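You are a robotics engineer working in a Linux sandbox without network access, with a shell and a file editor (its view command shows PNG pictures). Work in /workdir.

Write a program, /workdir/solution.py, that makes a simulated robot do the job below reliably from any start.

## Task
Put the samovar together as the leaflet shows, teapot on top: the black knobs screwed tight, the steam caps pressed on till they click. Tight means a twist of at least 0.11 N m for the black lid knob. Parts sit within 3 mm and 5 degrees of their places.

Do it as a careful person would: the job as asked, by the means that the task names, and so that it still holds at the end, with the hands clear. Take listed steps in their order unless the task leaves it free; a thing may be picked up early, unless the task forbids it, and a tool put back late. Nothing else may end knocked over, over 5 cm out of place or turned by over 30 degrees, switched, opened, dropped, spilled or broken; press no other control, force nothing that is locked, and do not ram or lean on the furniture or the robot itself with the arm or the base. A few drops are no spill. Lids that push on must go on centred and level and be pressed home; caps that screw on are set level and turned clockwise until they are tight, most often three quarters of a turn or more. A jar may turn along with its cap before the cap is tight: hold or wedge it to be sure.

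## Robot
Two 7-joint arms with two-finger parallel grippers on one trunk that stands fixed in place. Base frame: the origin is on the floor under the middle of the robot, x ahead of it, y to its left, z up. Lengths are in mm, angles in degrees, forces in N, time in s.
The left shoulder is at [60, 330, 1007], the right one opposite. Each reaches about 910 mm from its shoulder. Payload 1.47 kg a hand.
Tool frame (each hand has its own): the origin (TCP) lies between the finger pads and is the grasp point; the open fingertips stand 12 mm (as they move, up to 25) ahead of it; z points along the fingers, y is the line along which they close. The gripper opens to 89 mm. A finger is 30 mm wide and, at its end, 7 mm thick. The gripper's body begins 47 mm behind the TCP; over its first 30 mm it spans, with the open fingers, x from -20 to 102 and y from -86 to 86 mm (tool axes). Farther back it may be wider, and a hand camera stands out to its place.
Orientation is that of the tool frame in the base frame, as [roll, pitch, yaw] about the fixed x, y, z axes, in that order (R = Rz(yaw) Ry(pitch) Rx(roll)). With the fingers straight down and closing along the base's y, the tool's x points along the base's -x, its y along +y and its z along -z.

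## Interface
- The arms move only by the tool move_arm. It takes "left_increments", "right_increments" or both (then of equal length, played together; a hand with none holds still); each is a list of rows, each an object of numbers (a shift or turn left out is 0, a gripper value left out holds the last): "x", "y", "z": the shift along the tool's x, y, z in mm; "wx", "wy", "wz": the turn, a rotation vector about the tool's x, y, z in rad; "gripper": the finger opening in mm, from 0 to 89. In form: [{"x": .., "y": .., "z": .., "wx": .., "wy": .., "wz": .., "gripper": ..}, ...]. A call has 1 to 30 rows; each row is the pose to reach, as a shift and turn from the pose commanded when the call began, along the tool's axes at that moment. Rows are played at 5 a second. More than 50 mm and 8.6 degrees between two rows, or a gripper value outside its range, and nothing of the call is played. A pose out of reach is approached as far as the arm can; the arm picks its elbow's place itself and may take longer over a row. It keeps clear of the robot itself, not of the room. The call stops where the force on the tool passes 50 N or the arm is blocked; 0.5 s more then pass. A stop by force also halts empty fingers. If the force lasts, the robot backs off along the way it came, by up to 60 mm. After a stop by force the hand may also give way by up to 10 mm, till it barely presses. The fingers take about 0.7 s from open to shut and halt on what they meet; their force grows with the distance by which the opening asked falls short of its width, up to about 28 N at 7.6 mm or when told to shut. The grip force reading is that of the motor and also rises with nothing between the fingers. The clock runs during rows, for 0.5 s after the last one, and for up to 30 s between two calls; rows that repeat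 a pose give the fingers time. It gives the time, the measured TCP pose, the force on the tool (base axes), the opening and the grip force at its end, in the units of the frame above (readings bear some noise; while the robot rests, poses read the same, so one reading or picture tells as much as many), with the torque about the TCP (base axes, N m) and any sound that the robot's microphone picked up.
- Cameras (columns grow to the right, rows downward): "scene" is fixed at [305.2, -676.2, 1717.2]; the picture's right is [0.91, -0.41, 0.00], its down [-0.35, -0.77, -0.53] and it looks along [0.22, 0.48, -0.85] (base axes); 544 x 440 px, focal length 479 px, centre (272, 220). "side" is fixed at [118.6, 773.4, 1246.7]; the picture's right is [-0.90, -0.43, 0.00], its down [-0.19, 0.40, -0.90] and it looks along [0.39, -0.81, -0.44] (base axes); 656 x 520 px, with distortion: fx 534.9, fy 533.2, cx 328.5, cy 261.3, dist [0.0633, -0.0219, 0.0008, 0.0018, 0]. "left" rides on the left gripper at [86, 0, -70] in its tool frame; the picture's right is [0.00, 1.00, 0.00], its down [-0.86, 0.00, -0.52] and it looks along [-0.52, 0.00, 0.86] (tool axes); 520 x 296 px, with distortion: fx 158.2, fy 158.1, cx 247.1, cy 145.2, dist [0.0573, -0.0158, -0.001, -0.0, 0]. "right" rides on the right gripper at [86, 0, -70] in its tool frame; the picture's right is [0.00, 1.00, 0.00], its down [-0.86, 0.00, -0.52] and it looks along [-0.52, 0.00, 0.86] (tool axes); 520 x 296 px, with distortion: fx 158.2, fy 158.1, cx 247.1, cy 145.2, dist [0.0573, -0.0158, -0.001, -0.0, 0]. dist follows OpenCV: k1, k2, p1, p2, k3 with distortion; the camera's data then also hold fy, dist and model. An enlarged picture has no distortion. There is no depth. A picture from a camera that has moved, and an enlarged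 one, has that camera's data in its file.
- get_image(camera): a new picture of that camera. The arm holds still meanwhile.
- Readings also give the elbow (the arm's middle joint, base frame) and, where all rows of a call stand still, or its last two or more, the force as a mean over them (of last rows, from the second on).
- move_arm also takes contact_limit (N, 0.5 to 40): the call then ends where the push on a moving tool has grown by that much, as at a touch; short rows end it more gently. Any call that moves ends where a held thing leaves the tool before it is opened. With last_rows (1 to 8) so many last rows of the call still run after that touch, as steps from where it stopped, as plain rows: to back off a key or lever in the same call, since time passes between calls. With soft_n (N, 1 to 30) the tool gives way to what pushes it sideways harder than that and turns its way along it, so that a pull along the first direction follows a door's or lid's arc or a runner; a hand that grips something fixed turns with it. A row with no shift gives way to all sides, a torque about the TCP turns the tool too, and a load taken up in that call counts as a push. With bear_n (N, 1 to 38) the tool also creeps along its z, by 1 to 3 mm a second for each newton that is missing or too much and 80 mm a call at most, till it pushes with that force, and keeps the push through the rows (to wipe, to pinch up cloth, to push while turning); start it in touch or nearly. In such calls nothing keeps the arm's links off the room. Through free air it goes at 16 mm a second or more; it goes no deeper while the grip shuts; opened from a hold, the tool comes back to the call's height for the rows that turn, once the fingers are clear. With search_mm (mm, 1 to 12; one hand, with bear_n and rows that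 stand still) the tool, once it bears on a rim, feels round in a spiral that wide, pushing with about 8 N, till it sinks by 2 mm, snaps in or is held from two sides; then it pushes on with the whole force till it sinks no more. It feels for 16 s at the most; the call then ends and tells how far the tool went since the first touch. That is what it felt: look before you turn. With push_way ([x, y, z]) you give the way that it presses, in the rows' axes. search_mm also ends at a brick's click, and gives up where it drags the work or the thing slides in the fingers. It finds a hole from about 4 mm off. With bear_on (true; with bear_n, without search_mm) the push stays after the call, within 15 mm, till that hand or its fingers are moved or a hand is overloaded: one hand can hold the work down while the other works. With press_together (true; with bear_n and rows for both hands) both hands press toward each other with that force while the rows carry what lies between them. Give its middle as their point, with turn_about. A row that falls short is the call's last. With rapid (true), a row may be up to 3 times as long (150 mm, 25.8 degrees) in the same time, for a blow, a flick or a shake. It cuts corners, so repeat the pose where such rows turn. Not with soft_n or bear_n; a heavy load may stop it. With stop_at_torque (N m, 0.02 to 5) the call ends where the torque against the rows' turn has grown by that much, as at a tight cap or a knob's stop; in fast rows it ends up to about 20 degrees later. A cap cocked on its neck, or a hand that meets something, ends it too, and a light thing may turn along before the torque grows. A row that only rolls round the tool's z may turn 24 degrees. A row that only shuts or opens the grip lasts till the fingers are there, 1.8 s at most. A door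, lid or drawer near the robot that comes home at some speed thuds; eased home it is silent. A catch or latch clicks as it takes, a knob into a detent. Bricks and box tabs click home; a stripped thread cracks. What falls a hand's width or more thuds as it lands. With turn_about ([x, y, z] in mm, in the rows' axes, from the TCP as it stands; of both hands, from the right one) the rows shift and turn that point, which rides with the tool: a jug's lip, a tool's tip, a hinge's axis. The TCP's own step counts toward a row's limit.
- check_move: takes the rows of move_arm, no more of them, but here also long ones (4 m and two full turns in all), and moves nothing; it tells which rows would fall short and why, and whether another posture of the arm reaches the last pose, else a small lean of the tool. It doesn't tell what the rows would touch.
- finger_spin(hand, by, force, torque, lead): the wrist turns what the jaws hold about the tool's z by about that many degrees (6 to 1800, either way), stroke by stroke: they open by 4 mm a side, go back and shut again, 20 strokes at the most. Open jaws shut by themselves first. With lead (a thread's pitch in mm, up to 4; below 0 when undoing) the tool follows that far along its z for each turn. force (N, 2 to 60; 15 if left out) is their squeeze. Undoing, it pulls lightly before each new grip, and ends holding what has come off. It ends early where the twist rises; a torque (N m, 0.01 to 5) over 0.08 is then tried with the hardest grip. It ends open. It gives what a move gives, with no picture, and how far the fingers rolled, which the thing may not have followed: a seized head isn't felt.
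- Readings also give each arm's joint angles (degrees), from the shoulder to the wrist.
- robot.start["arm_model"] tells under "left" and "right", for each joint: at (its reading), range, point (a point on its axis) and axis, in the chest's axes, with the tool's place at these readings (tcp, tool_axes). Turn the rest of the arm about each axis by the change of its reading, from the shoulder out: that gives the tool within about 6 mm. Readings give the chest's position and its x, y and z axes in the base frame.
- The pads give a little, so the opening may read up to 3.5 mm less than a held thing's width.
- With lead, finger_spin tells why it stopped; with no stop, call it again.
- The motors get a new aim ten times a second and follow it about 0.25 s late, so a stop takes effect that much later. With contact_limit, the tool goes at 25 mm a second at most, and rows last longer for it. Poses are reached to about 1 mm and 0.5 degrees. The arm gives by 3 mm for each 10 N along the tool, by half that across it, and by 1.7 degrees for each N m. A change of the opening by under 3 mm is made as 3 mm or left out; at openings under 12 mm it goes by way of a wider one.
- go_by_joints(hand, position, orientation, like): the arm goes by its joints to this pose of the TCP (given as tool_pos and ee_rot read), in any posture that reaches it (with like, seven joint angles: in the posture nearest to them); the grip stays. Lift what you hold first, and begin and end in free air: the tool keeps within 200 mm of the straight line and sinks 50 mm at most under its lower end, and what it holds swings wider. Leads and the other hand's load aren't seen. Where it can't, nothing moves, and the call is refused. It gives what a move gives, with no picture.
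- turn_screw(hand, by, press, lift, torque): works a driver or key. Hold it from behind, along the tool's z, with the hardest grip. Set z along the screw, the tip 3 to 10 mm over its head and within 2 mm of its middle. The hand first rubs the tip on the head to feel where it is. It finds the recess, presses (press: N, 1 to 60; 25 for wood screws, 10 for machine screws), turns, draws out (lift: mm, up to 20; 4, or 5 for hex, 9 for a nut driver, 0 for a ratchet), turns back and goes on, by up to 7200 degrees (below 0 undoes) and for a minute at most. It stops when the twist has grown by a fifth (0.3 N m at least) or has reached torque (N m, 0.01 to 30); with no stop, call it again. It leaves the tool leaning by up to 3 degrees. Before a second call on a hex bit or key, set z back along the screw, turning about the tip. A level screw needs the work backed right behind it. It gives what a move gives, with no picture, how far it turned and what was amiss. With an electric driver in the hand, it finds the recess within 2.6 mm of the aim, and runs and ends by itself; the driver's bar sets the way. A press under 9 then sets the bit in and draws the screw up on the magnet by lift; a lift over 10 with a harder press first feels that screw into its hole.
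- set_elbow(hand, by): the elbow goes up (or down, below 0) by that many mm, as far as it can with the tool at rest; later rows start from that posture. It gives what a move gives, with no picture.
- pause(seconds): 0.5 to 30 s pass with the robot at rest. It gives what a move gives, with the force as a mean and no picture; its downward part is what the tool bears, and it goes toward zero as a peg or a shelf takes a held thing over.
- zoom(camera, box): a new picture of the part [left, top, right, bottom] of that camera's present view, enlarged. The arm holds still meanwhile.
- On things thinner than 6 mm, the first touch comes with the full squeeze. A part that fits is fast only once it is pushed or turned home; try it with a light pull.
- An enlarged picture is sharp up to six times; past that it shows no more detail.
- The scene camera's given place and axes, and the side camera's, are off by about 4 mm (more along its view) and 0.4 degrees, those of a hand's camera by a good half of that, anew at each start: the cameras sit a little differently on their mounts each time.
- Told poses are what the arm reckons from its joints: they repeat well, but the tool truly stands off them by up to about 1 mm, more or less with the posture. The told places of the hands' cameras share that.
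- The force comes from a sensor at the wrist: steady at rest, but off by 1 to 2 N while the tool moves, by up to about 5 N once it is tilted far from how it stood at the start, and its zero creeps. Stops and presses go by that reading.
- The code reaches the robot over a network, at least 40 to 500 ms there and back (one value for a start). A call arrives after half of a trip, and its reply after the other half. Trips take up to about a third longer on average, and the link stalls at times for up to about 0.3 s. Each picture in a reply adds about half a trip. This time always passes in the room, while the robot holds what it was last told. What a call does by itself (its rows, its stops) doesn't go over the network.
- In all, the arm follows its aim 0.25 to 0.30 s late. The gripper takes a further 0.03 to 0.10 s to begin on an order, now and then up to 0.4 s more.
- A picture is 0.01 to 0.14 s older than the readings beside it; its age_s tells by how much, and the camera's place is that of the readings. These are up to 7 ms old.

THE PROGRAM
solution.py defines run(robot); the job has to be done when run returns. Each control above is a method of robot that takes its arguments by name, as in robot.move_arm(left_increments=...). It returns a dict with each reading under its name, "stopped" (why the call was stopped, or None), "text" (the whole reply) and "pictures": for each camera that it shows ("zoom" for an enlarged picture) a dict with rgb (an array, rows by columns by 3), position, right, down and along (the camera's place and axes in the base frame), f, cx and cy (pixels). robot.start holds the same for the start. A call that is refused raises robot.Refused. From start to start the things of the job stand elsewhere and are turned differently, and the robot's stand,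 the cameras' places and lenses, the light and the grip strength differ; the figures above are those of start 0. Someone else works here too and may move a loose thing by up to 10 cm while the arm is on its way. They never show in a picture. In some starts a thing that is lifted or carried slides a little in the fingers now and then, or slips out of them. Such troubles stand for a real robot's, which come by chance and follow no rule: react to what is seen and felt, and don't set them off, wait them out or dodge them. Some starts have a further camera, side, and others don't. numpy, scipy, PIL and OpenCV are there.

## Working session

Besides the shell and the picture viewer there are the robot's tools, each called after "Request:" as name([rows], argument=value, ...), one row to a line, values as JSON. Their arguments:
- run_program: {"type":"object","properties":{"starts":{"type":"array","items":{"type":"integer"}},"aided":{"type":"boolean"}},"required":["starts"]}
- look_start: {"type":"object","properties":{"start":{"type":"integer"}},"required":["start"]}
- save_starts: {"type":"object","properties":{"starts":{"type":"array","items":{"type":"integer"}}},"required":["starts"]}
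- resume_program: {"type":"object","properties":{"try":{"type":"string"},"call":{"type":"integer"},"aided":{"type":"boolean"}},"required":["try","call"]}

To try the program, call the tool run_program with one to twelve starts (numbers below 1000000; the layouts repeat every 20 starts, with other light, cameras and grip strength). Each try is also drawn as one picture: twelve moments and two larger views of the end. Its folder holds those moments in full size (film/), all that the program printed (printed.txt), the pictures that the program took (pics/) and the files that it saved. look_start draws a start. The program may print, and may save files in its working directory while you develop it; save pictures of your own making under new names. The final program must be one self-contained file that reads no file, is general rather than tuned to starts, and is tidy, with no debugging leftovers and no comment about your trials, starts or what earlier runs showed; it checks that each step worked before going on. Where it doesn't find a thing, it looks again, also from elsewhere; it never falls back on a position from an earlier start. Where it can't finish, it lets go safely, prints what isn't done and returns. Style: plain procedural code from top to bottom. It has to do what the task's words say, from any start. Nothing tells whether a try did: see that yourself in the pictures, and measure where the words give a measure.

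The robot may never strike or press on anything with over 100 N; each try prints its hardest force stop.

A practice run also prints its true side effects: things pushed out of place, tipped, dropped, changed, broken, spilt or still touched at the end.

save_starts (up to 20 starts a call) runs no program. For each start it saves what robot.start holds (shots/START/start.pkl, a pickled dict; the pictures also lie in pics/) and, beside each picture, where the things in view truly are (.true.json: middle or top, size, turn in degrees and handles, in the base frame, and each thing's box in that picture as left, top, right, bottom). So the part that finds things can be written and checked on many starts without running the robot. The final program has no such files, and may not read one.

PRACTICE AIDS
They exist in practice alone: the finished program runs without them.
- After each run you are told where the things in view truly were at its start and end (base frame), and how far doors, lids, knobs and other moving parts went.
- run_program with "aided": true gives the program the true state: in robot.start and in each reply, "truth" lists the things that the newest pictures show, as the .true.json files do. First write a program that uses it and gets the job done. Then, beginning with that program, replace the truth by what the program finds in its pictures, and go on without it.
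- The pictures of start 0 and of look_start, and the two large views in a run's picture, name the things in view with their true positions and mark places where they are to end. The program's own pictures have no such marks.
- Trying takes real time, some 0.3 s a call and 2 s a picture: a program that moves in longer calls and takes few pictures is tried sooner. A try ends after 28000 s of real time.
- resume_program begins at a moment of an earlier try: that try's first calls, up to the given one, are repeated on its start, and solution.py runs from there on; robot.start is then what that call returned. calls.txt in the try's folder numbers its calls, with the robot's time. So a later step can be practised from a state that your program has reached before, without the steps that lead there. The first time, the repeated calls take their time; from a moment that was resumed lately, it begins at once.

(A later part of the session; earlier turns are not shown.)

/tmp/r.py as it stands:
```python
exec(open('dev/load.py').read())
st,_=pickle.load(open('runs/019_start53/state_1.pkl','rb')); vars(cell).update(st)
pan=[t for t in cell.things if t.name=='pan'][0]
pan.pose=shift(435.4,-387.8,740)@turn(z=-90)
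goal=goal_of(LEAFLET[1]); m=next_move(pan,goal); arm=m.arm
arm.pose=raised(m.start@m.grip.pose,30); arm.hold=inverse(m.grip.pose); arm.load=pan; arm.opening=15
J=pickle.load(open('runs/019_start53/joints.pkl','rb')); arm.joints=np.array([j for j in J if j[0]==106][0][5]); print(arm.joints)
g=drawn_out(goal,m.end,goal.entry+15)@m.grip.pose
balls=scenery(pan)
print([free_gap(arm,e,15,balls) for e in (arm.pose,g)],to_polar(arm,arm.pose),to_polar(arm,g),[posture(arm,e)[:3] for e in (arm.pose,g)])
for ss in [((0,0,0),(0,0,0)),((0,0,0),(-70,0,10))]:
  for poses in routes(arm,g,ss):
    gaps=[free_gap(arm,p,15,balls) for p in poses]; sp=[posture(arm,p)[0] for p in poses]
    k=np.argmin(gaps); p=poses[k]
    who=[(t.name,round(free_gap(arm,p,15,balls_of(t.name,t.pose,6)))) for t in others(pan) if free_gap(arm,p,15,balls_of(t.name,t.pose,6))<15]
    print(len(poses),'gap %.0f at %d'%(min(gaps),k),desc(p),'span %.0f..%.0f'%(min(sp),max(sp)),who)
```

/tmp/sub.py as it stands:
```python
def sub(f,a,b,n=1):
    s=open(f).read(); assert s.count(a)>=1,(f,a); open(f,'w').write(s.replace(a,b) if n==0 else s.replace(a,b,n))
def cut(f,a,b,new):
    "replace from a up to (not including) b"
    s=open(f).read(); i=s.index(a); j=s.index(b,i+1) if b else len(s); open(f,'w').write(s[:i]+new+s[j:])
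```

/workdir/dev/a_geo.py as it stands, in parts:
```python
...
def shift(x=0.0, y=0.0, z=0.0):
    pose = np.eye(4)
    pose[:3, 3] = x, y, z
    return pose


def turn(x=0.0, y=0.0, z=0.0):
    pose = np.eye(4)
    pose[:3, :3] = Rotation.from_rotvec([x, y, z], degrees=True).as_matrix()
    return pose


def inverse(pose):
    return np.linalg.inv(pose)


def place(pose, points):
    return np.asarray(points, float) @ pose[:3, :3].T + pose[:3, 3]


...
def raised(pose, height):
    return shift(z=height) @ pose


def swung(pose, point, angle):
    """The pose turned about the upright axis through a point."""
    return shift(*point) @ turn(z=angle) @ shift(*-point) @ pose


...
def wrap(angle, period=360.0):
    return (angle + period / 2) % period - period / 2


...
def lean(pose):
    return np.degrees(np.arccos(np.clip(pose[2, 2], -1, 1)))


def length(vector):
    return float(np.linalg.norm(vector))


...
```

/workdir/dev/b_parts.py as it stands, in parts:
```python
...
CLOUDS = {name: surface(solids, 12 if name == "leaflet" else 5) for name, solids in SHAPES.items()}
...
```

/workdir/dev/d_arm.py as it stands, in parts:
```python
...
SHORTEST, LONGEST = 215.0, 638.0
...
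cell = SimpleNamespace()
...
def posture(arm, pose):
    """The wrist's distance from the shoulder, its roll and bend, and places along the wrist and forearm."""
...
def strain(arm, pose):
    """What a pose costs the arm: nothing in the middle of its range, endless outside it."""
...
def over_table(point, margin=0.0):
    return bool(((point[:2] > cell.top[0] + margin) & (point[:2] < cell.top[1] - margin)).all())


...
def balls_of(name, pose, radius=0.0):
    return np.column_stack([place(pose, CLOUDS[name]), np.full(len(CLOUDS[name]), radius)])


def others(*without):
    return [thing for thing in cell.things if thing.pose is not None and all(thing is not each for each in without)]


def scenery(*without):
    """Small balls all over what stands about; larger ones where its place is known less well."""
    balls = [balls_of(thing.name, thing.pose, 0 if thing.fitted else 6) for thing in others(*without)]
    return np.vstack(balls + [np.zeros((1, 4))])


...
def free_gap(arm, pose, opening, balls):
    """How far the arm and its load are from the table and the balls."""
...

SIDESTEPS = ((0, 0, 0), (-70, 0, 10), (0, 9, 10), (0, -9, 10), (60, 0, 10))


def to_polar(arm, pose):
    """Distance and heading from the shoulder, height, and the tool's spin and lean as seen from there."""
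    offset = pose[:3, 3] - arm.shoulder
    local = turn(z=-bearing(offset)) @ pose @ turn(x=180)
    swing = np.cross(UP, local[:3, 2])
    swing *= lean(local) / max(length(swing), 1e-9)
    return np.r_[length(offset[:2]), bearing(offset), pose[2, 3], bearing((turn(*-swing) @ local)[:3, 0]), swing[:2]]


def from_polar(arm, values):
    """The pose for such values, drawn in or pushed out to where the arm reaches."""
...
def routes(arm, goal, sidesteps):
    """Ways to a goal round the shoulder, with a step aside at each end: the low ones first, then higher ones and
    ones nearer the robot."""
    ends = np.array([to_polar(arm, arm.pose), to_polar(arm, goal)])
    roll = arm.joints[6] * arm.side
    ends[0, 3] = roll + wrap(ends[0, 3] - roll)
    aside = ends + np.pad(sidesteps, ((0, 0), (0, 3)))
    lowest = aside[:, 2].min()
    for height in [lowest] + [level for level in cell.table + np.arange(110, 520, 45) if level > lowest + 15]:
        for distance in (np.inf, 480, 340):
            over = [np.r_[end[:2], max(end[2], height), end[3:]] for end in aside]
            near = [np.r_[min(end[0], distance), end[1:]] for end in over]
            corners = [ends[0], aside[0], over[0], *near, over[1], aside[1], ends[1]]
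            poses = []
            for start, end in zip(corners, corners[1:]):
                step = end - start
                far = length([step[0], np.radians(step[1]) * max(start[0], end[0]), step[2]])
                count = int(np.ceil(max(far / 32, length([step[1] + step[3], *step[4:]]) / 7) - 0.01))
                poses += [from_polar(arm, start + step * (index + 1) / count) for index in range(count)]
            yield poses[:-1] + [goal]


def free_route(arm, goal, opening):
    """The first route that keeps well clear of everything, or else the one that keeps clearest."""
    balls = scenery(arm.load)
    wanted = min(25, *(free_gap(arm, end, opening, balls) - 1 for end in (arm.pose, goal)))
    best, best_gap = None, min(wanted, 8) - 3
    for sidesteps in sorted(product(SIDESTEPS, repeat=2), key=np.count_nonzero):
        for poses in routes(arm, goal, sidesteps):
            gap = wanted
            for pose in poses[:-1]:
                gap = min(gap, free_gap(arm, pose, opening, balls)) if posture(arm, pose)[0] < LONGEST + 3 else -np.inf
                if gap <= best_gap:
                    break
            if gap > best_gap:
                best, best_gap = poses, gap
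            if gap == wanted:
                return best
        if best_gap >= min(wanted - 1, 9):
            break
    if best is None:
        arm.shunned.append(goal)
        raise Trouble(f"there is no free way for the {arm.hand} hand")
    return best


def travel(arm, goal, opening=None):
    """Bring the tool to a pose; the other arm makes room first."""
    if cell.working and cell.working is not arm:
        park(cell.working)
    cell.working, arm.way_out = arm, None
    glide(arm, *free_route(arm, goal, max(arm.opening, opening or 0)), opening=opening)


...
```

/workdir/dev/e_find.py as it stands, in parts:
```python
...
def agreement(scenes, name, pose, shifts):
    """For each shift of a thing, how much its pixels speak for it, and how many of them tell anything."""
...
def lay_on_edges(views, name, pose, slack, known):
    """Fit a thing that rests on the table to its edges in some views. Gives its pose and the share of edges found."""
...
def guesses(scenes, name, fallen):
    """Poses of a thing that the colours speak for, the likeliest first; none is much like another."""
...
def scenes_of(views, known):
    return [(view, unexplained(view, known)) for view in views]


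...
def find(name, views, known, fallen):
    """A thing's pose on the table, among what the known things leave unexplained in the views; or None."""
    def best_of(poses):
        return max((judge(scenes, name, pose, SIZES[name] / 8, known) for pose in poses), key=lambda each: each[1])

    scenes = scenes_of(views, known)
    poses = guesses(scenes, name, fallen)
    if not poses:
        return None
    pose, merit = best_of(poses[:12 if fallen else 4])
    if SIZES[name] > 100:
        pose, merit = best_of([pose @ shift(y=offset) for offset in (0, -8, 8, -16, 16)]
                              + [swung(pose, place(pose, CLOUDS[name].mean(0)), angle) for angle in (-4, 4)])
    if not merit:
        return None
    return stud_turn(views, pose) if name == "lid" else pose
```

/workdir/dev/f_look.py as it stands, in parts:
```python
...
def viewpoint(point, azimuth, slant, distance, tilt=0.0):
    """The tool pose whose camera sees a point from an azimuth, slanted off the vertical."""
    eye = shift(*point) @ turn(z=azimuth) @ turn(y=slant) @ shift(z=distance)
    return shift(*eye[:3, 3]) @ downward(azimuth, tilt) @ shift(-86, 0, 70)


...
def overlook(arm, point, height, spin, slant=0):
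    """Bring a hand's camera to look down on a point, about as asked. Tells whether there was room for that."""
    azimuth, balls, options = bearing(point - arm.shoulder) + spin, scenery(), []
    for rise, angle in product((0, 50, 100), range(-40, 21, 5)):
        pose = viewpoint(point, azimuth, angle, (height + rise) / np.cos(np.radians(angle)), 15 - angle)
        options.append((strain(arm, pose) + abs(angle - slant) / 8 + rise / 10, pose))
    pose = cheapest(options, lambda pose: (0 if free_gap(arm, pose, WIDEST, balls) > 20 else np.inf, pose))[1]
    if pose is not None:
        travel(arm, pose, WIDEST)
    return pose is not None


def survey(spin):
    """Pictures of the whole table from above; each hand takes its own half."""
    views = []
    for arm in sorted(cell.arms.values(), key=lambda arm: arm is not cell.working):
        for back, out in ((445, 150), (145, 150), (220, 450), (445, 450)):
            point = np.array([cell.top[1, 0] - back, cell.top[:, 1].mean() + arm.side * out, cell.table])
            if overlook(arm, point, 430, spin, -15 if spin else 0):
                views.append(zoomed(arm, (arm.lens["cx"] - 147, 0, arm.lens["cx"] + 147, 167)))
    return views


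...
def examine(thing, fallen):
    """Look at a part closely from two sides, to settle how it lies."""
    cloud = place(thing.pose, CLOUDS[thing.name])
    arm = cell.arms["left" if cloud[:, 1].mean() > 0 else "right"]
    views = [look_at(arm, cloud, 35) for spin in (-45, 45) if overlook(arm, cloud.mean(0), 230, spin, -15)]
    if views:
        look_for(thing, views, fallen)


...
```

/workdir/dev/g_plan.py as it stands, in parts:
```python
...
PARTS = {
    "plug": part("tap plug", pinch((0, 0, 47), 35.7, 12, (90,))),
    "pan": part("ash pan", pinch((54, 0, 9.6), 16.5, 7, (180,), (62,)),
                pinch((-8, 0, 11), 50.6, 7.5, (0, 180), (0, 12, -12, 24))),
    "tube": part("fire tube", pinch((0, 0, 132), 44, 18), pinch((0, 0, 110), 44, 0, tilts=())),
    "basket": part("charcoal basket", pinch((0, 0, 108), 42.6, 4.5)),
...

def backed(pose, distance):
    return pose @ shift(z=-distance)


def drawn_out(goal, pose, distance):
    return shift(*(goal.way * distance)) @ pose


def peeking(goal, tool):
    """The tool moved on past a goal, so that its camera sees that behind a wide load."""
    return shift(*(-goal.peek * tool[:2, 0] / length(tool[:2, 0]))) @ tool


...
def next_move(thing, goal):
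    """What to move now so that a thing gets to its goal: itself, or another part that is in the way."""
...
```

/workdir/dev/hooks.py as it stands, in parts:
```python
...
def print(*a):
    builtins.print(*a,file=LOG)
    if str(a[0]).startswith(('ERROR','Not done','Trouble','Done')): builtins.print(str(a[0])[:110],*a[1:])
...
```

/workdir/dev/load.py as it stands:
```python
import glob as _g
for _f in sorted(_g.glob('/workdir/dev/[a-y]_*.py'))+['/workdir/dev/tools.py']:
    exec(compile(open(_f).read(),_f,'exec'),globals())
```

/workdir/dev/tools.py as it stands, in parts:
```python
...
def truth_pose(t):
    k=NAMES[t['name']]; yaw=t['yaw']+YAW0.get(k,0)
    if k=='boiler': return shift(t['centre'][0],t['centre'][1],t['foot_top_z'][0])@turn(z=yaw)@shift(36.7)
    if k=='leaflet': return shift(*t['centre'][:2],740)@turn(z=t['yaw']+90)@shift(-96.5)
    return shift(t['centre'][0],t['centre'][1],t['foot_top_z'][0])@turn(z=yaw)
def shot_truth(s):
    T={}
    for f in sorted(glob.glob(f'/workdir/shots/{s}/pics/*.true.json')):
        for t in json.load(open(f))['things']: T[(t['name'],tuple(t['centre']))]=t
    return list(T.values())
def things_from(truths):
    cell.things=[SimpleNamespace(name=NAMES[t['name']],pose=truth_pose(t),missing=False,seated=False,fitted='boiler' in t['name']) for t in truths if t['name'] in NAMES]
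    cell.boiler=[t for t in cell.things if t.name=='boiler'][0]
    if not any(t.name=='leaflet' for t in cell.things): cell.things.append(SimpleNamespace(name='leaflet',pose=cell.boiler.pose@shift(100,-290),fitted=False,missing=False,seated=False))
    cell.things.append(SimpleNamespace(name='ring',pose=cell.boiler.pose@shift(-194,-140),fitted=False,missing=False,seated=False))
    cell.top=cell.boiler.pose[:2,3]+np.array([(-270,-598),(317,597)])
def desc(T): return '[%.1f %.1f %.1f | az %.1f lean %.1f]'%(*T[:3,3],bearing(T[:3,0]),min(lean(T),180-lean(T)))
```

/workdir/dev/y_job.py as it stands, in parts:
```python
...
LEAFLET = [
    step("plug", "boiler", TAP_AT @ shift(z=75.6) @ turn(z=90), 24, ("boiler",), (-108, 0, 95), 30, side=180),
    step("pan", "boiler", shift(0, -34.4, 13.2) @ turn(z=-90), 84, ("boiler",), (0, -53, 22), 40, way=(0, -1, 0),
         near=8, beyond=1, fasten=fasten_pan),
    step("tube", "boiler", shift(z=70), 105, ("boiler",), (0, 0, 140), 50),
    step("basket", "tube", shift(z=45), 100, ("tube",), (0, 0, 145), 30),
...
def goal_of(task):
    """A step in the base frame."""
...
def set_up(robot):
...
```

View /workdir/pics/m.png

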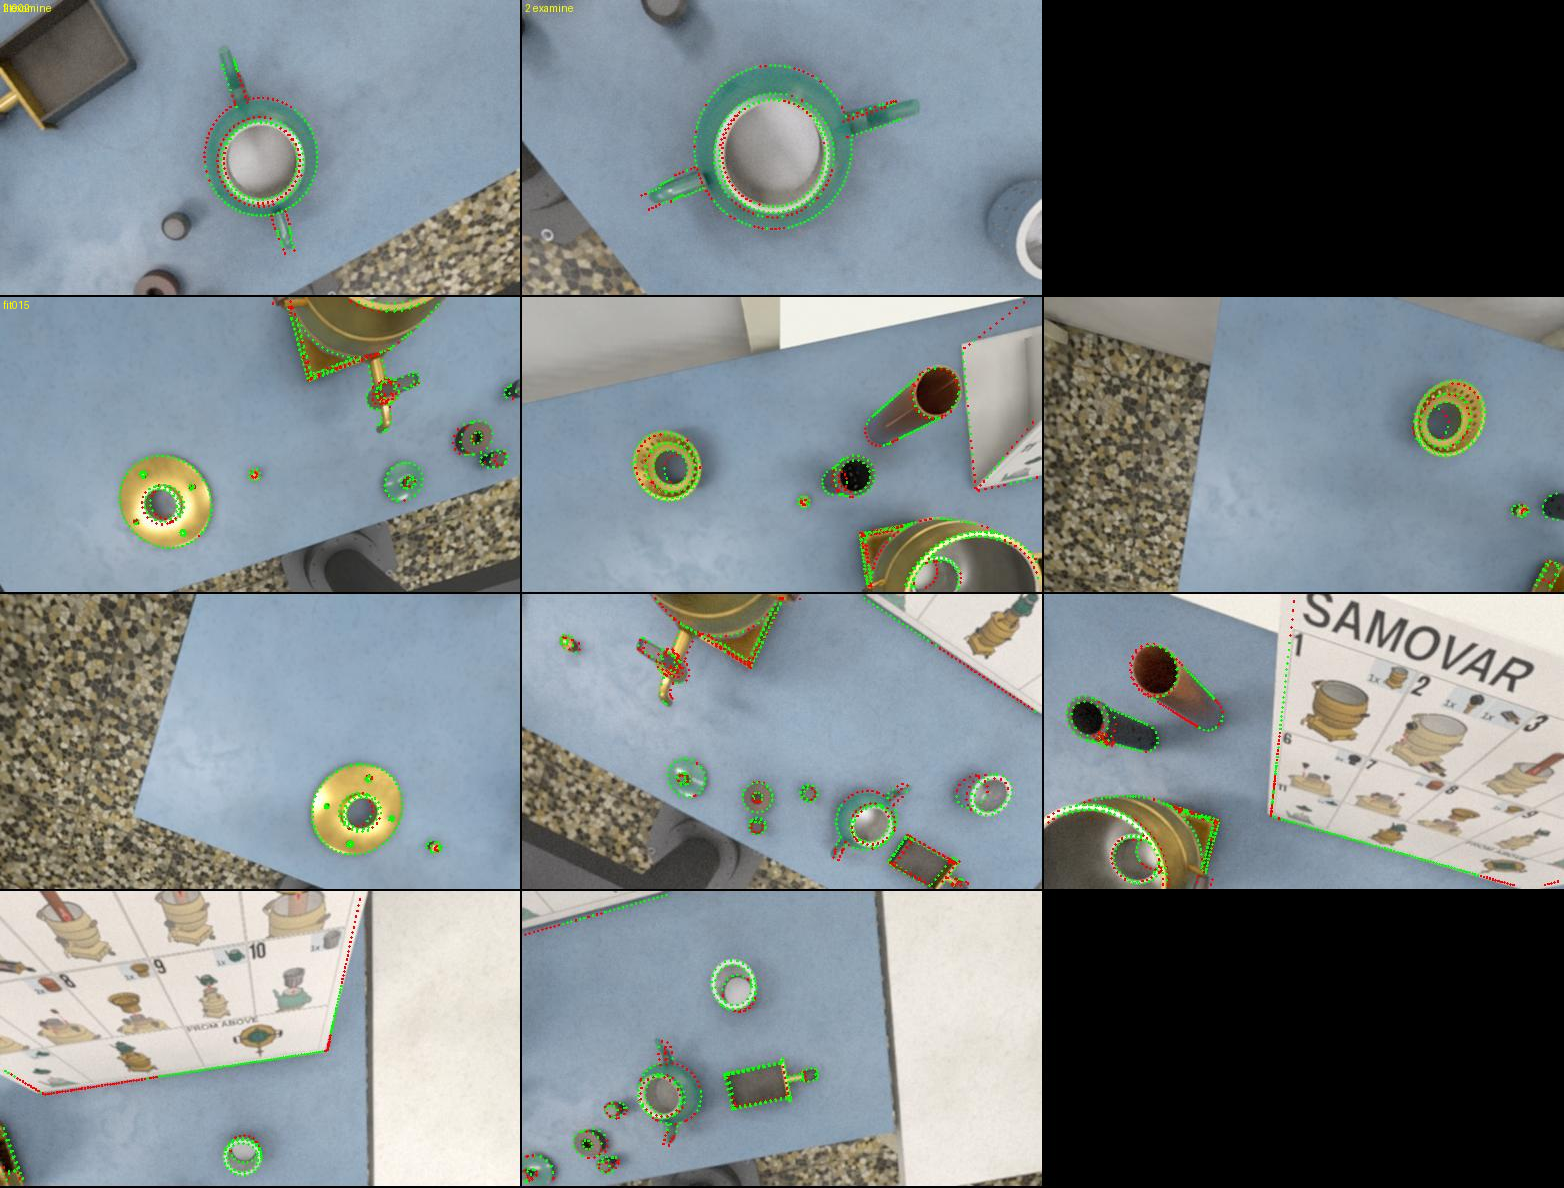

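```bash
cd /workdir; sed -i 's/if j\[0\]==106\]\[0\]/if j[0]<=106][-1]/' /tmp/r.py; OMP_NUM_THREADS=1 python /tmp/r.py | cut -c1-220 | head -34; python - <<'E'
exec(open('dev/load.py').read())
for s in (13,9,1):
    for t in shot_truth(s):
        if t['name']=='green teapot': print(s,t['centre'],t['yaw'],desc(truth_pose(t)))
E
grep -h "look_for teapot " runs/019_start41/log.txt
```

```text
[ -47.6   34.9    6.3  112.1   38.7   84.3 -154. ]
[np.float64(29.458413871696976), np.float64(13.200000000000045)] [394.88 -18.07 797.84 108.07  58.94  19.23] [562.3   17.85 780.95  72.17  59.02 -18.98] [(451.105857365702, np.float64(122.8372699731419), np.float64(94.50
13 gap -15 at 4 [518.0 -364.2 791.3 | az 89.9 lean 59.1] span 452..472 [('teapot', -15), ('strainer', -14)]
13 gap -21 at 9 [516.9 -183.0 781.0 | az 90.0 lean 62.0] span 399..472 [('leaflet', 13), ('boiler', 13), ('lid', 13), ('teapot', -21), ('tube', 13), ('crown', 13), ('basket', 13), ('strainer', 13), ('teapot lid', 13), ('
16 gap -22 at 11 [474.3 -196.7 781.0 | az 90.0 lean 62.0] span 285..472 [('leaflet', 13), ('boiler', 13), ('lid', 13), ('teapot', -22), ('tube', 13), ('crown', 13), ('basket', 13), ('strainer', 13), ('teapot lid', 13), (
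18 gap -2 at 14 [595.2 -157.8 849.9 | az 90.0 lean 62.0] span 447..472 [('boiler', -8)]
18 gap -2 at 14 [595.2 -157.8 849.9 | az 90.0 lean 62.0] span 389..472 [('boiler', -8)]
21 gap -2 at 17 [595.2 -157.8 849.9 | az 90.0 lean 62.0] span 272..472 [('boiler', -8)]
21 gap -4 at 16 [595.2 -157.8 894.9 | az 90.0 lean 62.0] span 447..472 [('boiler', -10)]
21 gap -4 at 15 [569.1 -166.2 894.9 | az 90.0 lean 62.0] span 387..472 [('boiler', -10)]
24 gap -4 at 18 [565.0 -167.5 894.9 | az 90.0 lean 62.0] span 272..472 [('boiler', -10)]
23 gap -9 at 18 [595.2 -157.8 908.1 | az 90.0 lean 62.0] span 447..472 [('boiler', -15)]
23 gap -9 at 18 [595.2 -157.8 908.1 | az 90.0 lean 62.0] span 391..472 [('boiler', -15)]
26 gap -9 at 21 [595.2 -157.8 908.1 | az 90.0 lean 62.0] span 277..472 [('boiler', -15)]
26 gap -6 at 21 [595.2 -157.8 897.5 | az 90.0 lean 62.0] span 447..472 [('boiler', -12)]
26 gap -6 at 21 [595.2 -157.8 897.5 | az 90.0 lean 62.0] span 398..472 [('boiler', -12)]
29 gap -6 at 24 [595.2 -157.8 897.5 | az 90.0 lean 62.0] span 288..472 [('boiler', -12)]
29 gap -9 at 24 [595.2 -157.8 905.4 | az 90.0 lean 62.0] span 447..480 [('boiler', -15)]
29 gap -9 at 24 [595.2 -157.8 905.4 | az 90.0 lean 62.0] span 410..480 [('boiler', -15)]
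32 gap -9 at 27 [595.2 -157.8 905.4 | az 90.0 lean 62.0] span 304..480 [('boiler', -15)]
32 gap -7 at 27 [595.2 -157.8 898.5 | az 90.0 lean 62.0] span 447..495 [('boiler', -13)]
32 gap -7 at 27 [595.2 -157.8 898.5 | az 90.0 lean 62.0] span 426..494 [('boiler', -13)]
35 gap -7 at 30 [595.2 -157.8 898.5 | az 90.0 lean 62.0] span 325..494 [('boiler', -13)]
35 gap -9 at 30 [595.2 -157.8 904.2 | az 90.0 lean 62.0] span 447..513 [('boiler', -15)]
35 gap -9 at 30 [595.2 -157.8 904.2 | az 90.0 lean 62.0] span 445..511 [('boiler', -15)]
38 gap -9 at 33 [595.2 -157.8 904.2 | az 90.0 lean 62.0] span 349..511 [('boiler', -15)]
37 gap -8 at 32 [595.2 -157.8 908.9 | az 90.0 lean 62.0] span 447..535 [('boiler', -14)]
37 gap -8 at 32 [595.2 -157.8 908.9 | az 90.0 lean 62.0] span 447..530 [('boiler', -14)]
40 gap -8 at 35 [595.2 -157.8 908.9 | az 90.0 lean 62.0] span 376..530 [('boiler', -14)]
40 gap -9 at 35 [595.2 -157.8 903.5 | az 90.0 lean 62.0] span 447..558 [('boiler', -15)]
40 gap -9 at 35 [595.2 -157.8 903.5 | az 90.0 lean 62.0] span 447..553 [('boiler', -15)]
43 gap -9 at 38 [595.2 -157.8 903.5 | az 90.0 lean 62.0] span 406..553 [('boiler', -15)]
43 gap -9 at 38 [595.2 -157.8 907.3 | az 90.0 lean 62.0] span 447..584 [('boiler', -15)]
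43 gap -9 at 38 [595.2 -157.8 907.3 | az 90.0 lean 62.0] span 447..577 [('boiler', -15)]
13 [449.0, -248.0, 771.0] 167.0 [449.0 -248.0 740.0 | az -13.0 lean 0.0]
9 [518.0, -351.0, 771.0] -134.0 [518.0 -351.0 740.0 | az 46.0 lean 0.0]
1 [466.0, -313.0, 771.0] -102.0 [466.0 -313.0 740.0 | az 78.0 lean 0.0]
  look_for teapot 8 False [466.8 -312.9 739.2 | az 78.4 lean 0.0] L0 1s
  look_for teapot lid 8 False [326.1 -327.2 739.2 | az 4.0 lean 0.0] L0 1s
  look_for teapot 2 False [466.4 -313.7 739.2 | az 77.9 lean 0.0] L0 1s
```

```bash
cd /workdir; cat > test/flip.py <<'E'
exec(open('dev/load.py').read())
def revive(v): return dict(v,arm=SimpleNamespace(tint=v['tint'],hand=v['hand name']))
for run in sorted(glob.glob('runs/019*')+glob.glob('runs/0[2-9]*')):
    try: V=pickle.load(open(f'{run}/views.pkl','rb'))
    except Exception as e: continue
    for e in V:
        if e[1]=='examine' and e[2]=='teapot':
            views,pose=[revive(v) for v in e[3]],e[4]; cell.table=pose[2,3]; cell.top=e[6]
            known=[SimpleNamespace(name=n,pose=p) for n,p in e[5]]
            sc=scenes_of(views,known)
            print(run,[desc(g) for g in guesses(sc,'teapot',False)[:4]],[lean(v['camera']@turn(x=180)).round() for v in views])
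            for f in (0,180):
                p,sh=lay_on_edges(views,'teapot',pose@turn(z=f),8,known); t,c=agreement(sc,'teapot',p,np.zeros((1,3)))
                print('  ',f,desc(p),'share %.3f colour %.3f'%(sh,t[0]/(c[0]+15)))
        if e[1]=='stock' and not e[2]:
            views=[revive(v) for v in e[3]]; sc=scenes_of(views,known)
            for f in (0,180):
                p,sh=lay_on_edges(views,'teapot',pose@turn(z=f),8,known); t,c=agreement(sc,'teapot',p,np.zeros((1,3)))
                print('  survey',f,desc(p),'share %.3f colour %.3f'%(sh,t[0]/(c[0]+15)))
E
OMP_NUM_THREADS=1 python test/flip.py
```

```text
runs/019_start41 ['[465.7 -314.9 739.2 | az 79.0 lean 0.0]', '[466.7 -310.1 739.2 | az -101.0 lean 0.0]', '[466.8 -315.1 739.2 | az -64.0 lean 0.0]'] [np.float64(16.0), np.float64(16.0)]
   0 [466.4 -313.7 739.2 | az 77.9 lean 0.0] share 0.855 colour 0.687
   180 [466.4 -313.7 739.2 | az -102.1 lean 0.0] share 0.749 colour 0.603
  survey 0 [466.8 -312.9 739.2 | az 78.4 lean 0.0] share 0.779 colour 0.770
  survey 180 [466.7 -312.7 739.2 | az -101.3 lean 0.0] share 0.696 colour 0.727
runs/019_start49 ['[518.3 -350.6 740.3 | az 45.0 lean 0.0]', '[517.7 -351.7 740.3 | az -131.0 lean 0.0]', '[518.5 -350.1 740.3 | az -82.0 lean 0.0]', '[516.4 -352.3 740.3 | az 161.0 lean 0.0]'] [np.float64(6.0), np.float64(6.0)]
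   0 [517.8 -351.4 740.3 | az 46.3 lean 0.0] share 0.716 colour 0.735
   180 [517.8 -351.4 740.3 | az -133.7 lean 0.0] share 0.624 colour 0.689
  survey 0 [518.3 -351.4 740.3 | az 46.6 lean 0.0] share 0.709 colour 0.744
  survey 180 [518.2 -351.4 740.3 | az -136.8 lean 0.0] share 0.632 colour 0.640
runs/019_start53 ['[445.8 -246.0 739.9 | az -15.0 lean 0.0]', '[448.0 -249.1 739.9 | az 165.0 lean 0.0]', '[447.4 -248.7 739.9 | az -120.0 lean 0.0]'] [np.float64(22.0), np.float64(21.0)]
   0 [448.5 -247.4 739.9 | az 166.2 lean 0.0] share 0.611 colour 0.618
   180 [448.5 -247.5 739.9 | az -13.7 lean 0.0] share 0.664 colour 0.679
  survey 0 [448.7 -246.9 739.9 | az 169.7 lean 0.0] share 0.568 colour 0.541
  survey 180 [448.0 -247.4 739.9 | az -13.4 lean 0.0] share 0.643 colour 0.658
```

```bash
cd /workdir; python - <<'E'
exec(open('/tmp/sub.py').read())
sub('dev/e_find.py','''    if not merit:
        return None
    return stud_turn''','''    if name == "teapot":
        pose, merit = best_of([pose, pose @ turn(z=180)])
    if not merit:
        return None
    return stud_turn''')
sub('dev/f_look.py','''    for rise, angle in product((0, 50, 100), range(-40, 21, 5)):
        pose = viewpoint(point, azimuth, angle, (height + rise) / np.cos(np.radians(angle)), 15 - angle)
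        options.append((strain(arm, pose) + abs(angle - slant) / 8 + rise / 10, pose))''','''    for rise, angle in product((0, 50, 100), range(-40, 36, 5)):
        pose = viewpoint(point, azimuth, angle, (height + rise) / np.cos(np.radians(angle)), 15 - angle)
        options.append((strain(arm, pose) + abs(abs(angle) - slant) / 6 + rise / 10, pose))''')
sub('dev/f_look.py','430, spin, -15 if spin else 0)','430, spin, 15 if spin else 0)')
sub('dev/f_look.py','230, spin, -15)]','200, spin, 30)]')
sub('dev/d_arm.py','SIDESTEPS = ((0, 0, 0), (-70, 0, 10), (0, 9, 10), (0, -9, 10), (60, 0, 10))',
 'SIDESTEPS = ((0, 0, 0), (0, 3.5, 5), (0, -3.5, 5), (-70, 0, 10), (0, 9, 10), (0, -9, 10), (60, 0, 10), (-45, 5, 10),\n             (-45, -5, 10))')
sub('dev/d_arm.py','''    balls = scenery(arm.load)
    wanted =''','''    def gap_at(pose):
        key = pose.round(2).tobytes()
        if key not in known:
            known[key] = free_gap(arm, pose, opening, balls) if posture(arm, pose)[0] < LONGEST + 3 else -np.inf
        return known[key]

    balls, known = scenery(arm.load), {}
    wanted =''')
sub('dev/d_arm.py','''min(gap, free_gap(arm, pose, opening, balls)) if posture(arm, pose)[0] < LONGEST + 3 else -np.inf
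                if''','''min(gap, gap_at(pose))
                if''')
sub('dev/d_arm.py','sorted(product(SIDESTEPS, repeat=2), key=np.count_nonzero)','sorted(product(SIDESTEPS, repeat=2), key=lambda pair: sum(map(any, pair)))')
E
cat > test/plan.py <<'E'
"""plan.py layout... ; env SEED shuffles parts by up to 10 cm; plans and routes, no robot"""
import os
exec(open('dev/load.py').read())
LOW=[]
def glide(arm,*corners,opening=None,**o):
    if opening is not None: arm.opening=opening
    arm.pose=arm.aim=corners[-1]; arm.joints=np.zeros(7); arm.joints[6]=arm.side*to_polar(arm,arm.pose)[3]
_fr=free_route
def free_route(arm,goal,opening):
    t=time.time(); r=_fr(arm,goal,opening); b=scenery(arm.load); g=min(free_gap(arm,p,opening,b) for p in r[:-1] or r)
    LOW.append((g,time.time()-t)); return r
def act(m):
    arm,th,grip=m.arm,m.thing,m.grip; th.pose=m.start; arm.grip=grip
    travel(arm,th.pose@grip.over,grip.wide)
    arm.load,arm.hold=th,inverse(grip.pose); glide(arm,raised(th.pose@grip.pose,30),opening=grip.width)
    if m.goal.host: travel(arm,peeking(m.goal,drawn_out(m.goal,m.end,m.goal.entry+15)@grip.pose))
    else: travel(arm,raised(m.end,22)@grip.pose)
    th.pose=m.end; arm.load=None
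    glide(arm,backed(m.end@grip.pose,length(grip.near[:3,3]-grip.pose[:3,3])+25),opening=grip.slack)
def shuffle(rng,things):
    for th in things:
        for _ in range(50):
            a=rng.uniform(0,6.28); r=rng.uniform(40,100); p=shift(r*np.cos(a),r*np.sin(a))@th.pose
            c=place(p,CLOUDS[th.name])
            if cKDTree(scenery(th)[:,:2]).query(c[:,:2])[0].min()>12 and over_table(p[:3,3],50) and p[0,3]<cell.top[1,0]-90: th.pose=p; break
def load(s):
    set_up(SimpleNamespace(start=pickle.load(open(f'shots/{s}/start.pkl','rb'))))
    things_from(shot_truth(s))
    for a in cell.arms.values(): cell.working=a; glide(a,from_polar(a,np.array([380,50*a.side,cell.table+360,0,0,0])),opening=89)
if __name__=='__main__':
  for s in map(int,sys.argv[1:]):
    load(s); out=[]; t0=time.time(); LOW.clear()
    if os.environ.get('SEED'): shuffle(np.random.default_rng(s+100*int(os.environ['SEED'])),[t for t in cell.things if t.name in PARTS])
    for task in LEAFLET[:int(os.environ.get("N",13))]:
        c=[t for t in cell.things if t.name==task.name and not t.fitted]
        goal=goal_of(task)
        if c:
            th=c[0]
            for k in range(6):
                try: p=next_move(th,goal)
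                except Trouble: out.append(task.name+':NONE'); break
                if p.goal is not goal: out.append(f"{p.thing.name}:{p.arm.hand[0]}{np.degrees(np.arcsin(p.grip.pose[2,0])):.0f}"+'->%d,%d'%tuple(p.end[:2,3]-cell.boiler.pose[:2,3]))
                try: act(p)
                except Trouble as e:
                    out.append(f'{p.thing.name}:ROUTE'+('+' if p.arm.load else '')); p.arm.load=None; p.thing.pose=p.start
                    glide(p.arm,from_polar(p.arm,np.array([380,50*p.arm.side,cell.table+360,0,0,0]))); continue
                if p.goal is goal: break
            else: out.append(task.name+':LOOP')
        else: th=SimpleNamespace(name=task.name); cell.things.append(th); out.append(task.name+':unseen')
        th.pose=goal.pose; th.fitted=True
    print(s,cell.boiler.pose[:2,3].round(),' '.join(out),'| gap %.0f slowest %.0fs all %.0fs'%(min(g for g,t in LOW),max(t for g,t in LOW),time.time()-t0),flush=True)
E
export OMP_NUM_THREADS=1; (timeout 560 python test/plan.py 13 0 1 2 3 4 5 6 7 8 > /tmp/a.txt 2>&1 &  timeout 560 python test/plan.py 9 10 11 12 14 15 16 17 18 19 > /tmp/b.txt 2>&1; wait); cat /tmp/a.txt /tmp/b.txt | cut -c1-200
```

```text
13 [595.  40.] pan:r12->-120,-428 | gap 11 slowest 4s all 45s
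0 [645. -60.] pan:r-12->0,-168 | gap 14 slowest 3s all 37s
1 [545. -60.] teapot:r0->-138,-313 pan:r-12->0,-168 | gap 14 slowest 1s all 53s
2 [495.  40.] pan:r0->-80,-428 pan:ROUTE+ pan:ROUTE+ pan:ROUTE+ pan:ROUTE+ pan:ROUTE+ pan:LOOP | gap 14 slowest 2s all 269s
3 [495. -60.] pan:r12->0,-208 | gap 13 slowest 4s all 58s
4 [545.  90.] pan:r-12->0,-168 | gap 13 slowest 1s all 51s
9 [ 595. -110.] teapot:r0->-136,-341 | gap 9 slowest 11s all 51s
10 [495. -60.] pan:r-12->20,-168 | gap 15 slowest 2s all 43s
11 [445. -60.] pan:r-12->0,-168 | gap 14 slowest 2s all 53s
12 [445. -10.] pan:r-12->0,-168 | gap 12 slowest 1s all 57s
14 [595. -60.] teapot lid:r0->-108,-136 pan:r24->20,-188 | gap 3 slowest 1s all 57s
15 [495. -60.] pan:r-12->0,-168 | gap 15 slowest 2s all 49s
```

```bash
cd /workdir; cat > /tmp/r.py <<'E'
__name__='x'
exec(open('test/plan.py').read())
load(2)
for th in cell.things: print(th.name,th.pose[:2,3],end='; ')
plug=[t for t in cell.things if t.name=='plug'][0]; plug.pose=goal_of(LEAFLET[0]).pose; plug.fitted=True
pan=[t for t in cell.things if t.name=='pan'][0]
pan.pose=shift(415,-388,740)@turn(z=-90)
goal=goal_of(LEAFLET[1]); m=next_move(pan,goal); arm=m.arm
glide(arm,raised(m.start@m.grip.pose,30)); arm.hold=inverse(m.grip.pose); arm.load=pan; arm.opening=15
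g=drawn_out(goal,m.end,goal.entry+15)@m.grip.pose
balls=scenery(pan)
print([free_gap(arm,e,15,balls) for e in (arm.pose,g)],to_polar(arm,arm.pose),to_polar(arm,g),[posture(arm,e)[:3] for e in (arm.pose,g)])
for ss in SIDESTEPS:
  res=[]
  for poses in routes(arm,g,((0,0,0),ss)):
    gaps=[free_gap(arm,p,15,balls) for p in poses]; sp=[posture(arm,p)[0] for p in poses]
    k=np.argmin(gaps); p=poses[k]
    who=[(t.name,round(free_gap(arm,p,15,balls_of(t.name,t.pose,6)))) for t in others(pan) if free_gap(arm,p,15,balls_of(t.name,t.pose,6))<10]
    res.append((min(gaps),len(poses),'gap %.0f at %d'%(min(gaps),k),desc(p),'span %.0f..%.0f'%(min(sp),max(sp)),who))
  print(ss,*max(res)[1:])
E
OMP_NUM_THREADS=1 python /tmp/r.py | cut -c1-520
```

```text
pan [ 510. -173.]; plug [ 444. -397.]; tube [313. 331.]; basket [681. 127.]; lid [507. 252.]; crown [488. 516.]; teapot [ 337. -267.]; strainer [ 500. -328.]; teapot lid [282. -32.]; knob [283. 188.]; knob [356. 434.]; cap [395. 234.]; cap [664. 315.]; boiler [494.7  40. ]; leaflet [ 597.5 -290. ]; ring [ 300.7 -100. ]; [np.float64(22.750133175603164), np.float64(5.114455284473706)] [375.61 -19.07 797.84 109.07  58.6   20.25] [467.45  21.58 781.04  68.42  57.66 -22.8 ] [(437.3753266848934, np.float64(124.3127267319
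(0, 0, 0) 19 gap -2 at 15 [494.7 -158.2 850.0 | az 90.0 lean 62.0] span 258..435 [('boiler', -8)]
(0, 3.5, 5) 32 gap -9 at 26 [483.4 -132.0 908.0 | az 93.5 lean 62.0] span 290..462 [('boiler', -15)]
(0, -3.5, 5) 44 gap -6 at 42 [504.4 -185.1 786.0 | az 86.5 lean 62.0] span 362..567 [('strainer', -6)]
(-70, 0, 10) 45 gap -2 at 41 [429.6 -183.9 791.0 | az 90.0 lean 62.0] span 302..567 [('teapot', -2)]
(0, 9, 10) 46 gap -9 at 42 [462.5 -92.3 791.0 | az 99.0 lean 62.0] span 362..541 [('boiler', -15)]
(0, -9, 10) 46 gap -13 at 43 [510.3 -204.6 787.7 | az 84.0 lean 62.0] span 362..567 [('strainer', -13)]
(60, 0, 10) 48 gap -8 at 41 [550.5 -136.1 914.8 | az 90.0 lean 62.0] span 375..567 [('boiler', -14)]
(-45, 5, 10) 20 gap -4 at 15 [437.8 -141.1 850.0 | az 95.0 lean 62.0] span 258..435 [('boiler', -10)]
(-45, -5, 10) 44 gap -6 at 42 [480.5 -184.7 786.0 | az 87.5 lean 62.0] span 323..567 [('strainer', -6)]
```

```bash
cd /workdir; python - <<'E'
exec(open('/tmp/sub.py').read())
cut('dev/d_arm.py','SIDESTEPS = ','def to_polar','''# Steps aside at the ends of a route: back along the tool, outward, round the shoulder and up.
SIDESTEPS = ((0, 0, 0, 0), (45, 0, 0, 0), (0, -70, 0, 10), (0, 0, 9, 10), (0, 0, -9, 10), (0, 60, 0, 10),
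             (90, 0, 0, 0), (0, 0, 3.5, 5), (0, 0, -3.5, 5))


''')
sub('dev/d_arm.py','''    ends = np.array([to_polar(arm, arm.pose), to_polar(arm, goal)])
    roll = arm.joints[6] * arm.side
    ends[0, 3] = roll + wrap(ends[0, 3] - roll)
    aside = ends + np.pad(sidesteps, ((0, 0), (0, 3)))
''','''    ends = np.array([to_polar(arm, pose) for pose in (arm.pose, goal)])
    aside = np.array([to_polar(arm, backed(pose, back)) + (*step, 0, 0, 0)
                      for pose, (back, *step) in zip((arm.pose, goal), sidesteps)])
    roll = arm.joints[6] * arm.side
    ends[0, 3] = roll + wrap(ends[0, 3] - roll)
    aside[:, 3] = ends[:, 3] + wrap(aside[:, 3] - ends[:, 3])
''')
sub('dev/g_plan.py','''def backed(pose, distance):
    return pose @ shift(z=-distance)


''','')
sub('dev/a_geo.py','''def swung(''','''def backed(pose, distance):
    return pose @ shift(z=-distance)


def swung(''')
E
OMP_NUM_THREADS=1 python /tmp/r.py | cut -c1-220 | tail -9
export OMP_NUM_THREADS=1; (N=2 timeout 560 python test/plan.py 2 13 5 6 7 8 0 1 3 4 > /tmp/a.txt 2>&1 &  N=2 timeout 560 python test/plan.py 16 17 18 19 9 10 11 12 14 15  > /tmp/b.txt 2>&1; wait); cat /tmp/a.txt /tmp/b.txt | cut -c1-200
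```

```text
pan [ 510. -173.]; plug [ 444. -397.]; tube [313. 331.]; basket [681. 127.]; lid [507. 252.]; crown [488. 516.]; teapot [ 337. -267.]; strainer [ 500. -328.]; teapot lid [282. -32.]; knob [283. 188.]; knob [356. 434.]; c
2 [495.  40.] pan:r0->-80,-428 | gap 2 slowest 51s all 55s
13 [595.  40.] pan:r12->-120,-428 | gap 13 slowest 2s all 6s
5 [545. -10.] strainer:r0->-103,-441 | gap 15 slowest 0s all 5s
6 [545.  40.] pan:r-12->40,-148 | gap 15 slowest 1s all 4s
7 [445. -10.] teapot lid:r-8->-88,-204 pan:r-12->0,-168 | gap 15 slowest 1s all 8s
8 [545. -10.] strainer:r0->-63,-439 | gap 17 slowest 1s all 5s
0 [645. -60.] pan:r-12->0,-168 | gap 15 slowest 4s all 7s
1 [545. -60.] teapot:r0->-138,-313 pan:r-12->0,-168 | gap 22 slowest 1s all 12s
3 [495. -60.] pan:r12->0,-208 | gap 15 slowest 1s all 5s
4 [545.  90.] pan:r-12->0,-168 | gap 15 slowest 1s all 3s
16 [595. -60.] pan:r24->-220,-8 pan:ROUTE+ pan:ROUTE+ pan:ROUTE+ pan:ROUTE+ pan:ROUTE+ pan:LOOP | gap 8 slowest 1s all 288s
17 [445.  40.] pan:r-12->40,-148 | gap 10 slowest 0s all 3sTraceback (most recent call last):
  File "/tmp/r.py", line 15, in <module>
    for poses in routes(arm,g,((0,0,0),ss)):
                 ~~~~~~^^^^^^^^^^^^^^^^^^^^
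  File "/workdir/dev/d_arm.py", line 226, in routes
    aside = np.array([to_polar(arm, backed(pose, back)) + (*step, 0, 0, 0)
                      ~~~~~~~~~~~~~~~~~~~~~~~~~~~~~~~~~~^~~~~~~~~~~~~~~~~~
ValueError: operands could not be broadcast together with shapes (6,) (5,) 
```

```bash
cd /workdir; cat > /tmp/r.py <<'E'
__name__='x'
exec(open('test/plan.py').read())
load(int(sys.argv[1]))
print('; '.join(th.name+str(th.pose[:2,3].round()) for th in cell.things))
plug=[t for t in cell.things if t.name=='plug'][0]; plug.pose=goal_of(LEAFLET[0]).pose; plug.fitted=True
pan=[t for t in cell.things if t.name=='pan'][0]
goal=goal_of(LEAFLET[1])
while True:
    m=next_move(pan,goal); arm=m.arm
    if m.goal is goal: break
    m.thing.pose=m.end
glide(arm,raised(m.start@m.grip.pose,30)); arm.hold=inverse(m.grip.pose); arm.load=pan; arm.opening=15
g=drawn_out(goal,m.end,goal.entry+15)@m.grip.pose
balls=scenery(pan)
print(desc(arm.pose),desc(g),[round(free_gap(arm,e,15,balls)) for e in (arm.pose,g)],to_polar(arm,arm.pose),to_polar(arm,g),[np.round(posture(arm,e)[:3]) for e in (arm.pose,g)])
for pair in [(SIDESTEPS[0],s) for s in SIDESTEPS]+[(s,SIDESTEPS[1]) for s in SIDESTEPS]:
  res=[]
  for poses in routes(arm,g,pair):
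    gaps=[free_gap(arm,p,15,balls) for p in poses]; sp=[posture(arm,p)[0] for p in poses]
    k=np.argmin(gaps); p=poses[k]
    who=[(t.name,round(free_gap(arm,p,15,balls_of(t.name,t.pose,6)))) for t in others(pan) if free_gap(arm,p,15,balls_of(t.name,t.pose,6))<9]
    res.append((min(gaps),len(poses),'gap %.0f at %d'%(min(gaps),k),desc(p),'span %.0f..%.0f'%(min(sp),max(sp)),who))
  print(pair,*max(res)[1:])
E
OMP_NUM_THREADS=1 python /tmp/r.py 16 | cut -c1-420
```

```text
pan[ 579. -293.]; plug[ 665. -280.]; tube[ 485. -204.]; basket[633. 112.]; lid[451. 371.]; crown[645. 295.]; teapot[ 456. -416.]; strainer[ 591. -434.]; teapot lid[ 610. -554.]; knob[500. 175.]; knob[419.  41.]; cap[535.  91.]; cap[725.  65.]; boiler[595. -60.]; leaflet[ 695. -350.]; ring[ 401. -200.]
[374.7 -133.2 797.8 | az 90.0 lean 62.0] [594.7 -258.2 781.0 | az 90.0 lean 62.0] [21, 11] [371.2   32.   797.84  58.    52.58 -32.85] [539.58   7.64 781.04  82.36  61.45  -8.24] [array([253., 106.,  50.]), array([490., 107.,  78.])]
((0, 0, 0, 0), (0, 0, 0, 0)) 26 gap -6 at 21 [594.7 -258.2 897.6 | az 90.0 lean 62.0] span 233..491 [('boiler', -12)]
((0, 0, 0, 0), (45, 0, 0, 0)) 46 gap 5 at 43 [594.7 -297.9 802.2 | az 90.0 lean 62.0] span 240..608 [('strainer', 5)]
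((0, 0, 0, 0), (0, -70, 0, 10)) 44 gap -15 at 40 [525.3 -267.5 791.0 | az 90.0 lean 62.0] span 240..547 [('tube', -15), ('teapot', 7)]
((0, 0, 0, 0), (0, 0, 9, 10)) 42 gap -9 at 38 [576.9 -175.4 791.0 | az 99.0 lean 62.0] span 240..572 [('tube', 7), ('boiler', -15)]
((0, 0, 0, 0), (0, 0, -9, 10)) 48 gap -13 at 45 [599.3 -314.5 787.7 | az 84.0 lean 62.0] span 240..597 [('strainer', -13)]
((0, 0, 0, 0), (0, 60, 0, 10)) 47 gap -2 at 41 [654.2 -250.2 883.8 | az 90.0 lean 62.0] span 240..637 [('boiler', -8)]
((0, 0, 0, 0), (90, 0, 0, 0)) 47 gap 5 at 45 [596.0 -284.8 795.1 | az 90.0 lean 61.8] span 240..623 [('strainer', 5)]
((0, 0, 0, 0), (0, 0, 3.5, 5)) 30 gap -9 at 23 [589.3 -225.7 908.0 | az 93.5 lean 62.0] span 240..501 [('boiler', -15)]
((0, 0, 0, 0), (0, 0, -3.5, 5)) 46 gap -6 at 43 [598.1 -291.0 786.0 | az 86.5 lean 62.0] span 240..597 [('strainer', -6)]
((0, 0, 0, 0), (45, 0, 0, 0)) 46 gap 5 at 43 [594.7 -297.9 802.2 | az 90.0 lean 62.0] span 240..608 [('strainer', 5)]
((45, 0, 0, 0), (45, 0, 0, 0)) 46 gap 5 at 43 [594.7 -297.9 802.2 | az 90.0 lean 62.0] span 246..608 [('strainer', 5)]
((0, -70, 0, 10), (45, 0, 0, 0)) 47 gap 5 at 44 [594.7 -297.9 802.2 | az 90.0 lean 62.0] span 215..608 [('strainer', 5)]
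((0, 0, 9, 10), (45, 0, 0, 0)) 48 gap 5 at 45 [594.7 -297.9 802.2 | az 90.0 lean 62.0] span 240..608 [('strainer', 5)]
((0, 0, -9, 10), (45, 0, 0, 0)) 46 gap 0 at 1 [401.6 -184.9 807.8 | az 81.0 lean 62.0] span 240..608 [('tube', 0), ('boiler', -3)]
((0, 60, 0, 10), (45, 0, 0, 0)) 49 gap -13 at 1 [425.6 -101.4 807.8 | az 90.0 lean 62.0] span 276..608 [('tube', -13), ('knob', 8), ('boiler', -4)]
((90, 0, 0, 0), (45, 0, 0, 0)) 44 gap 5 at 41 [594.7 -297.9 802.2 | az 90.0 lean 62.0] span 254..608 [('strainer', 5)]
((0, 0, 3.5, 5), (45, 0, 0, 0)) 47 gap 5 at 44 [594.7 -297.9 802.2 | az 90.0 lean 62.0] span 240..608 [('strainer', 5)]
((0, 0, -3.5, 5), (45, 0, 0, 0)) 46 gap 5 at 43 [594.7 -297.9 802.2 | az 90.0 lean 62.0] span 240..608 [('strainer', 5)]
```

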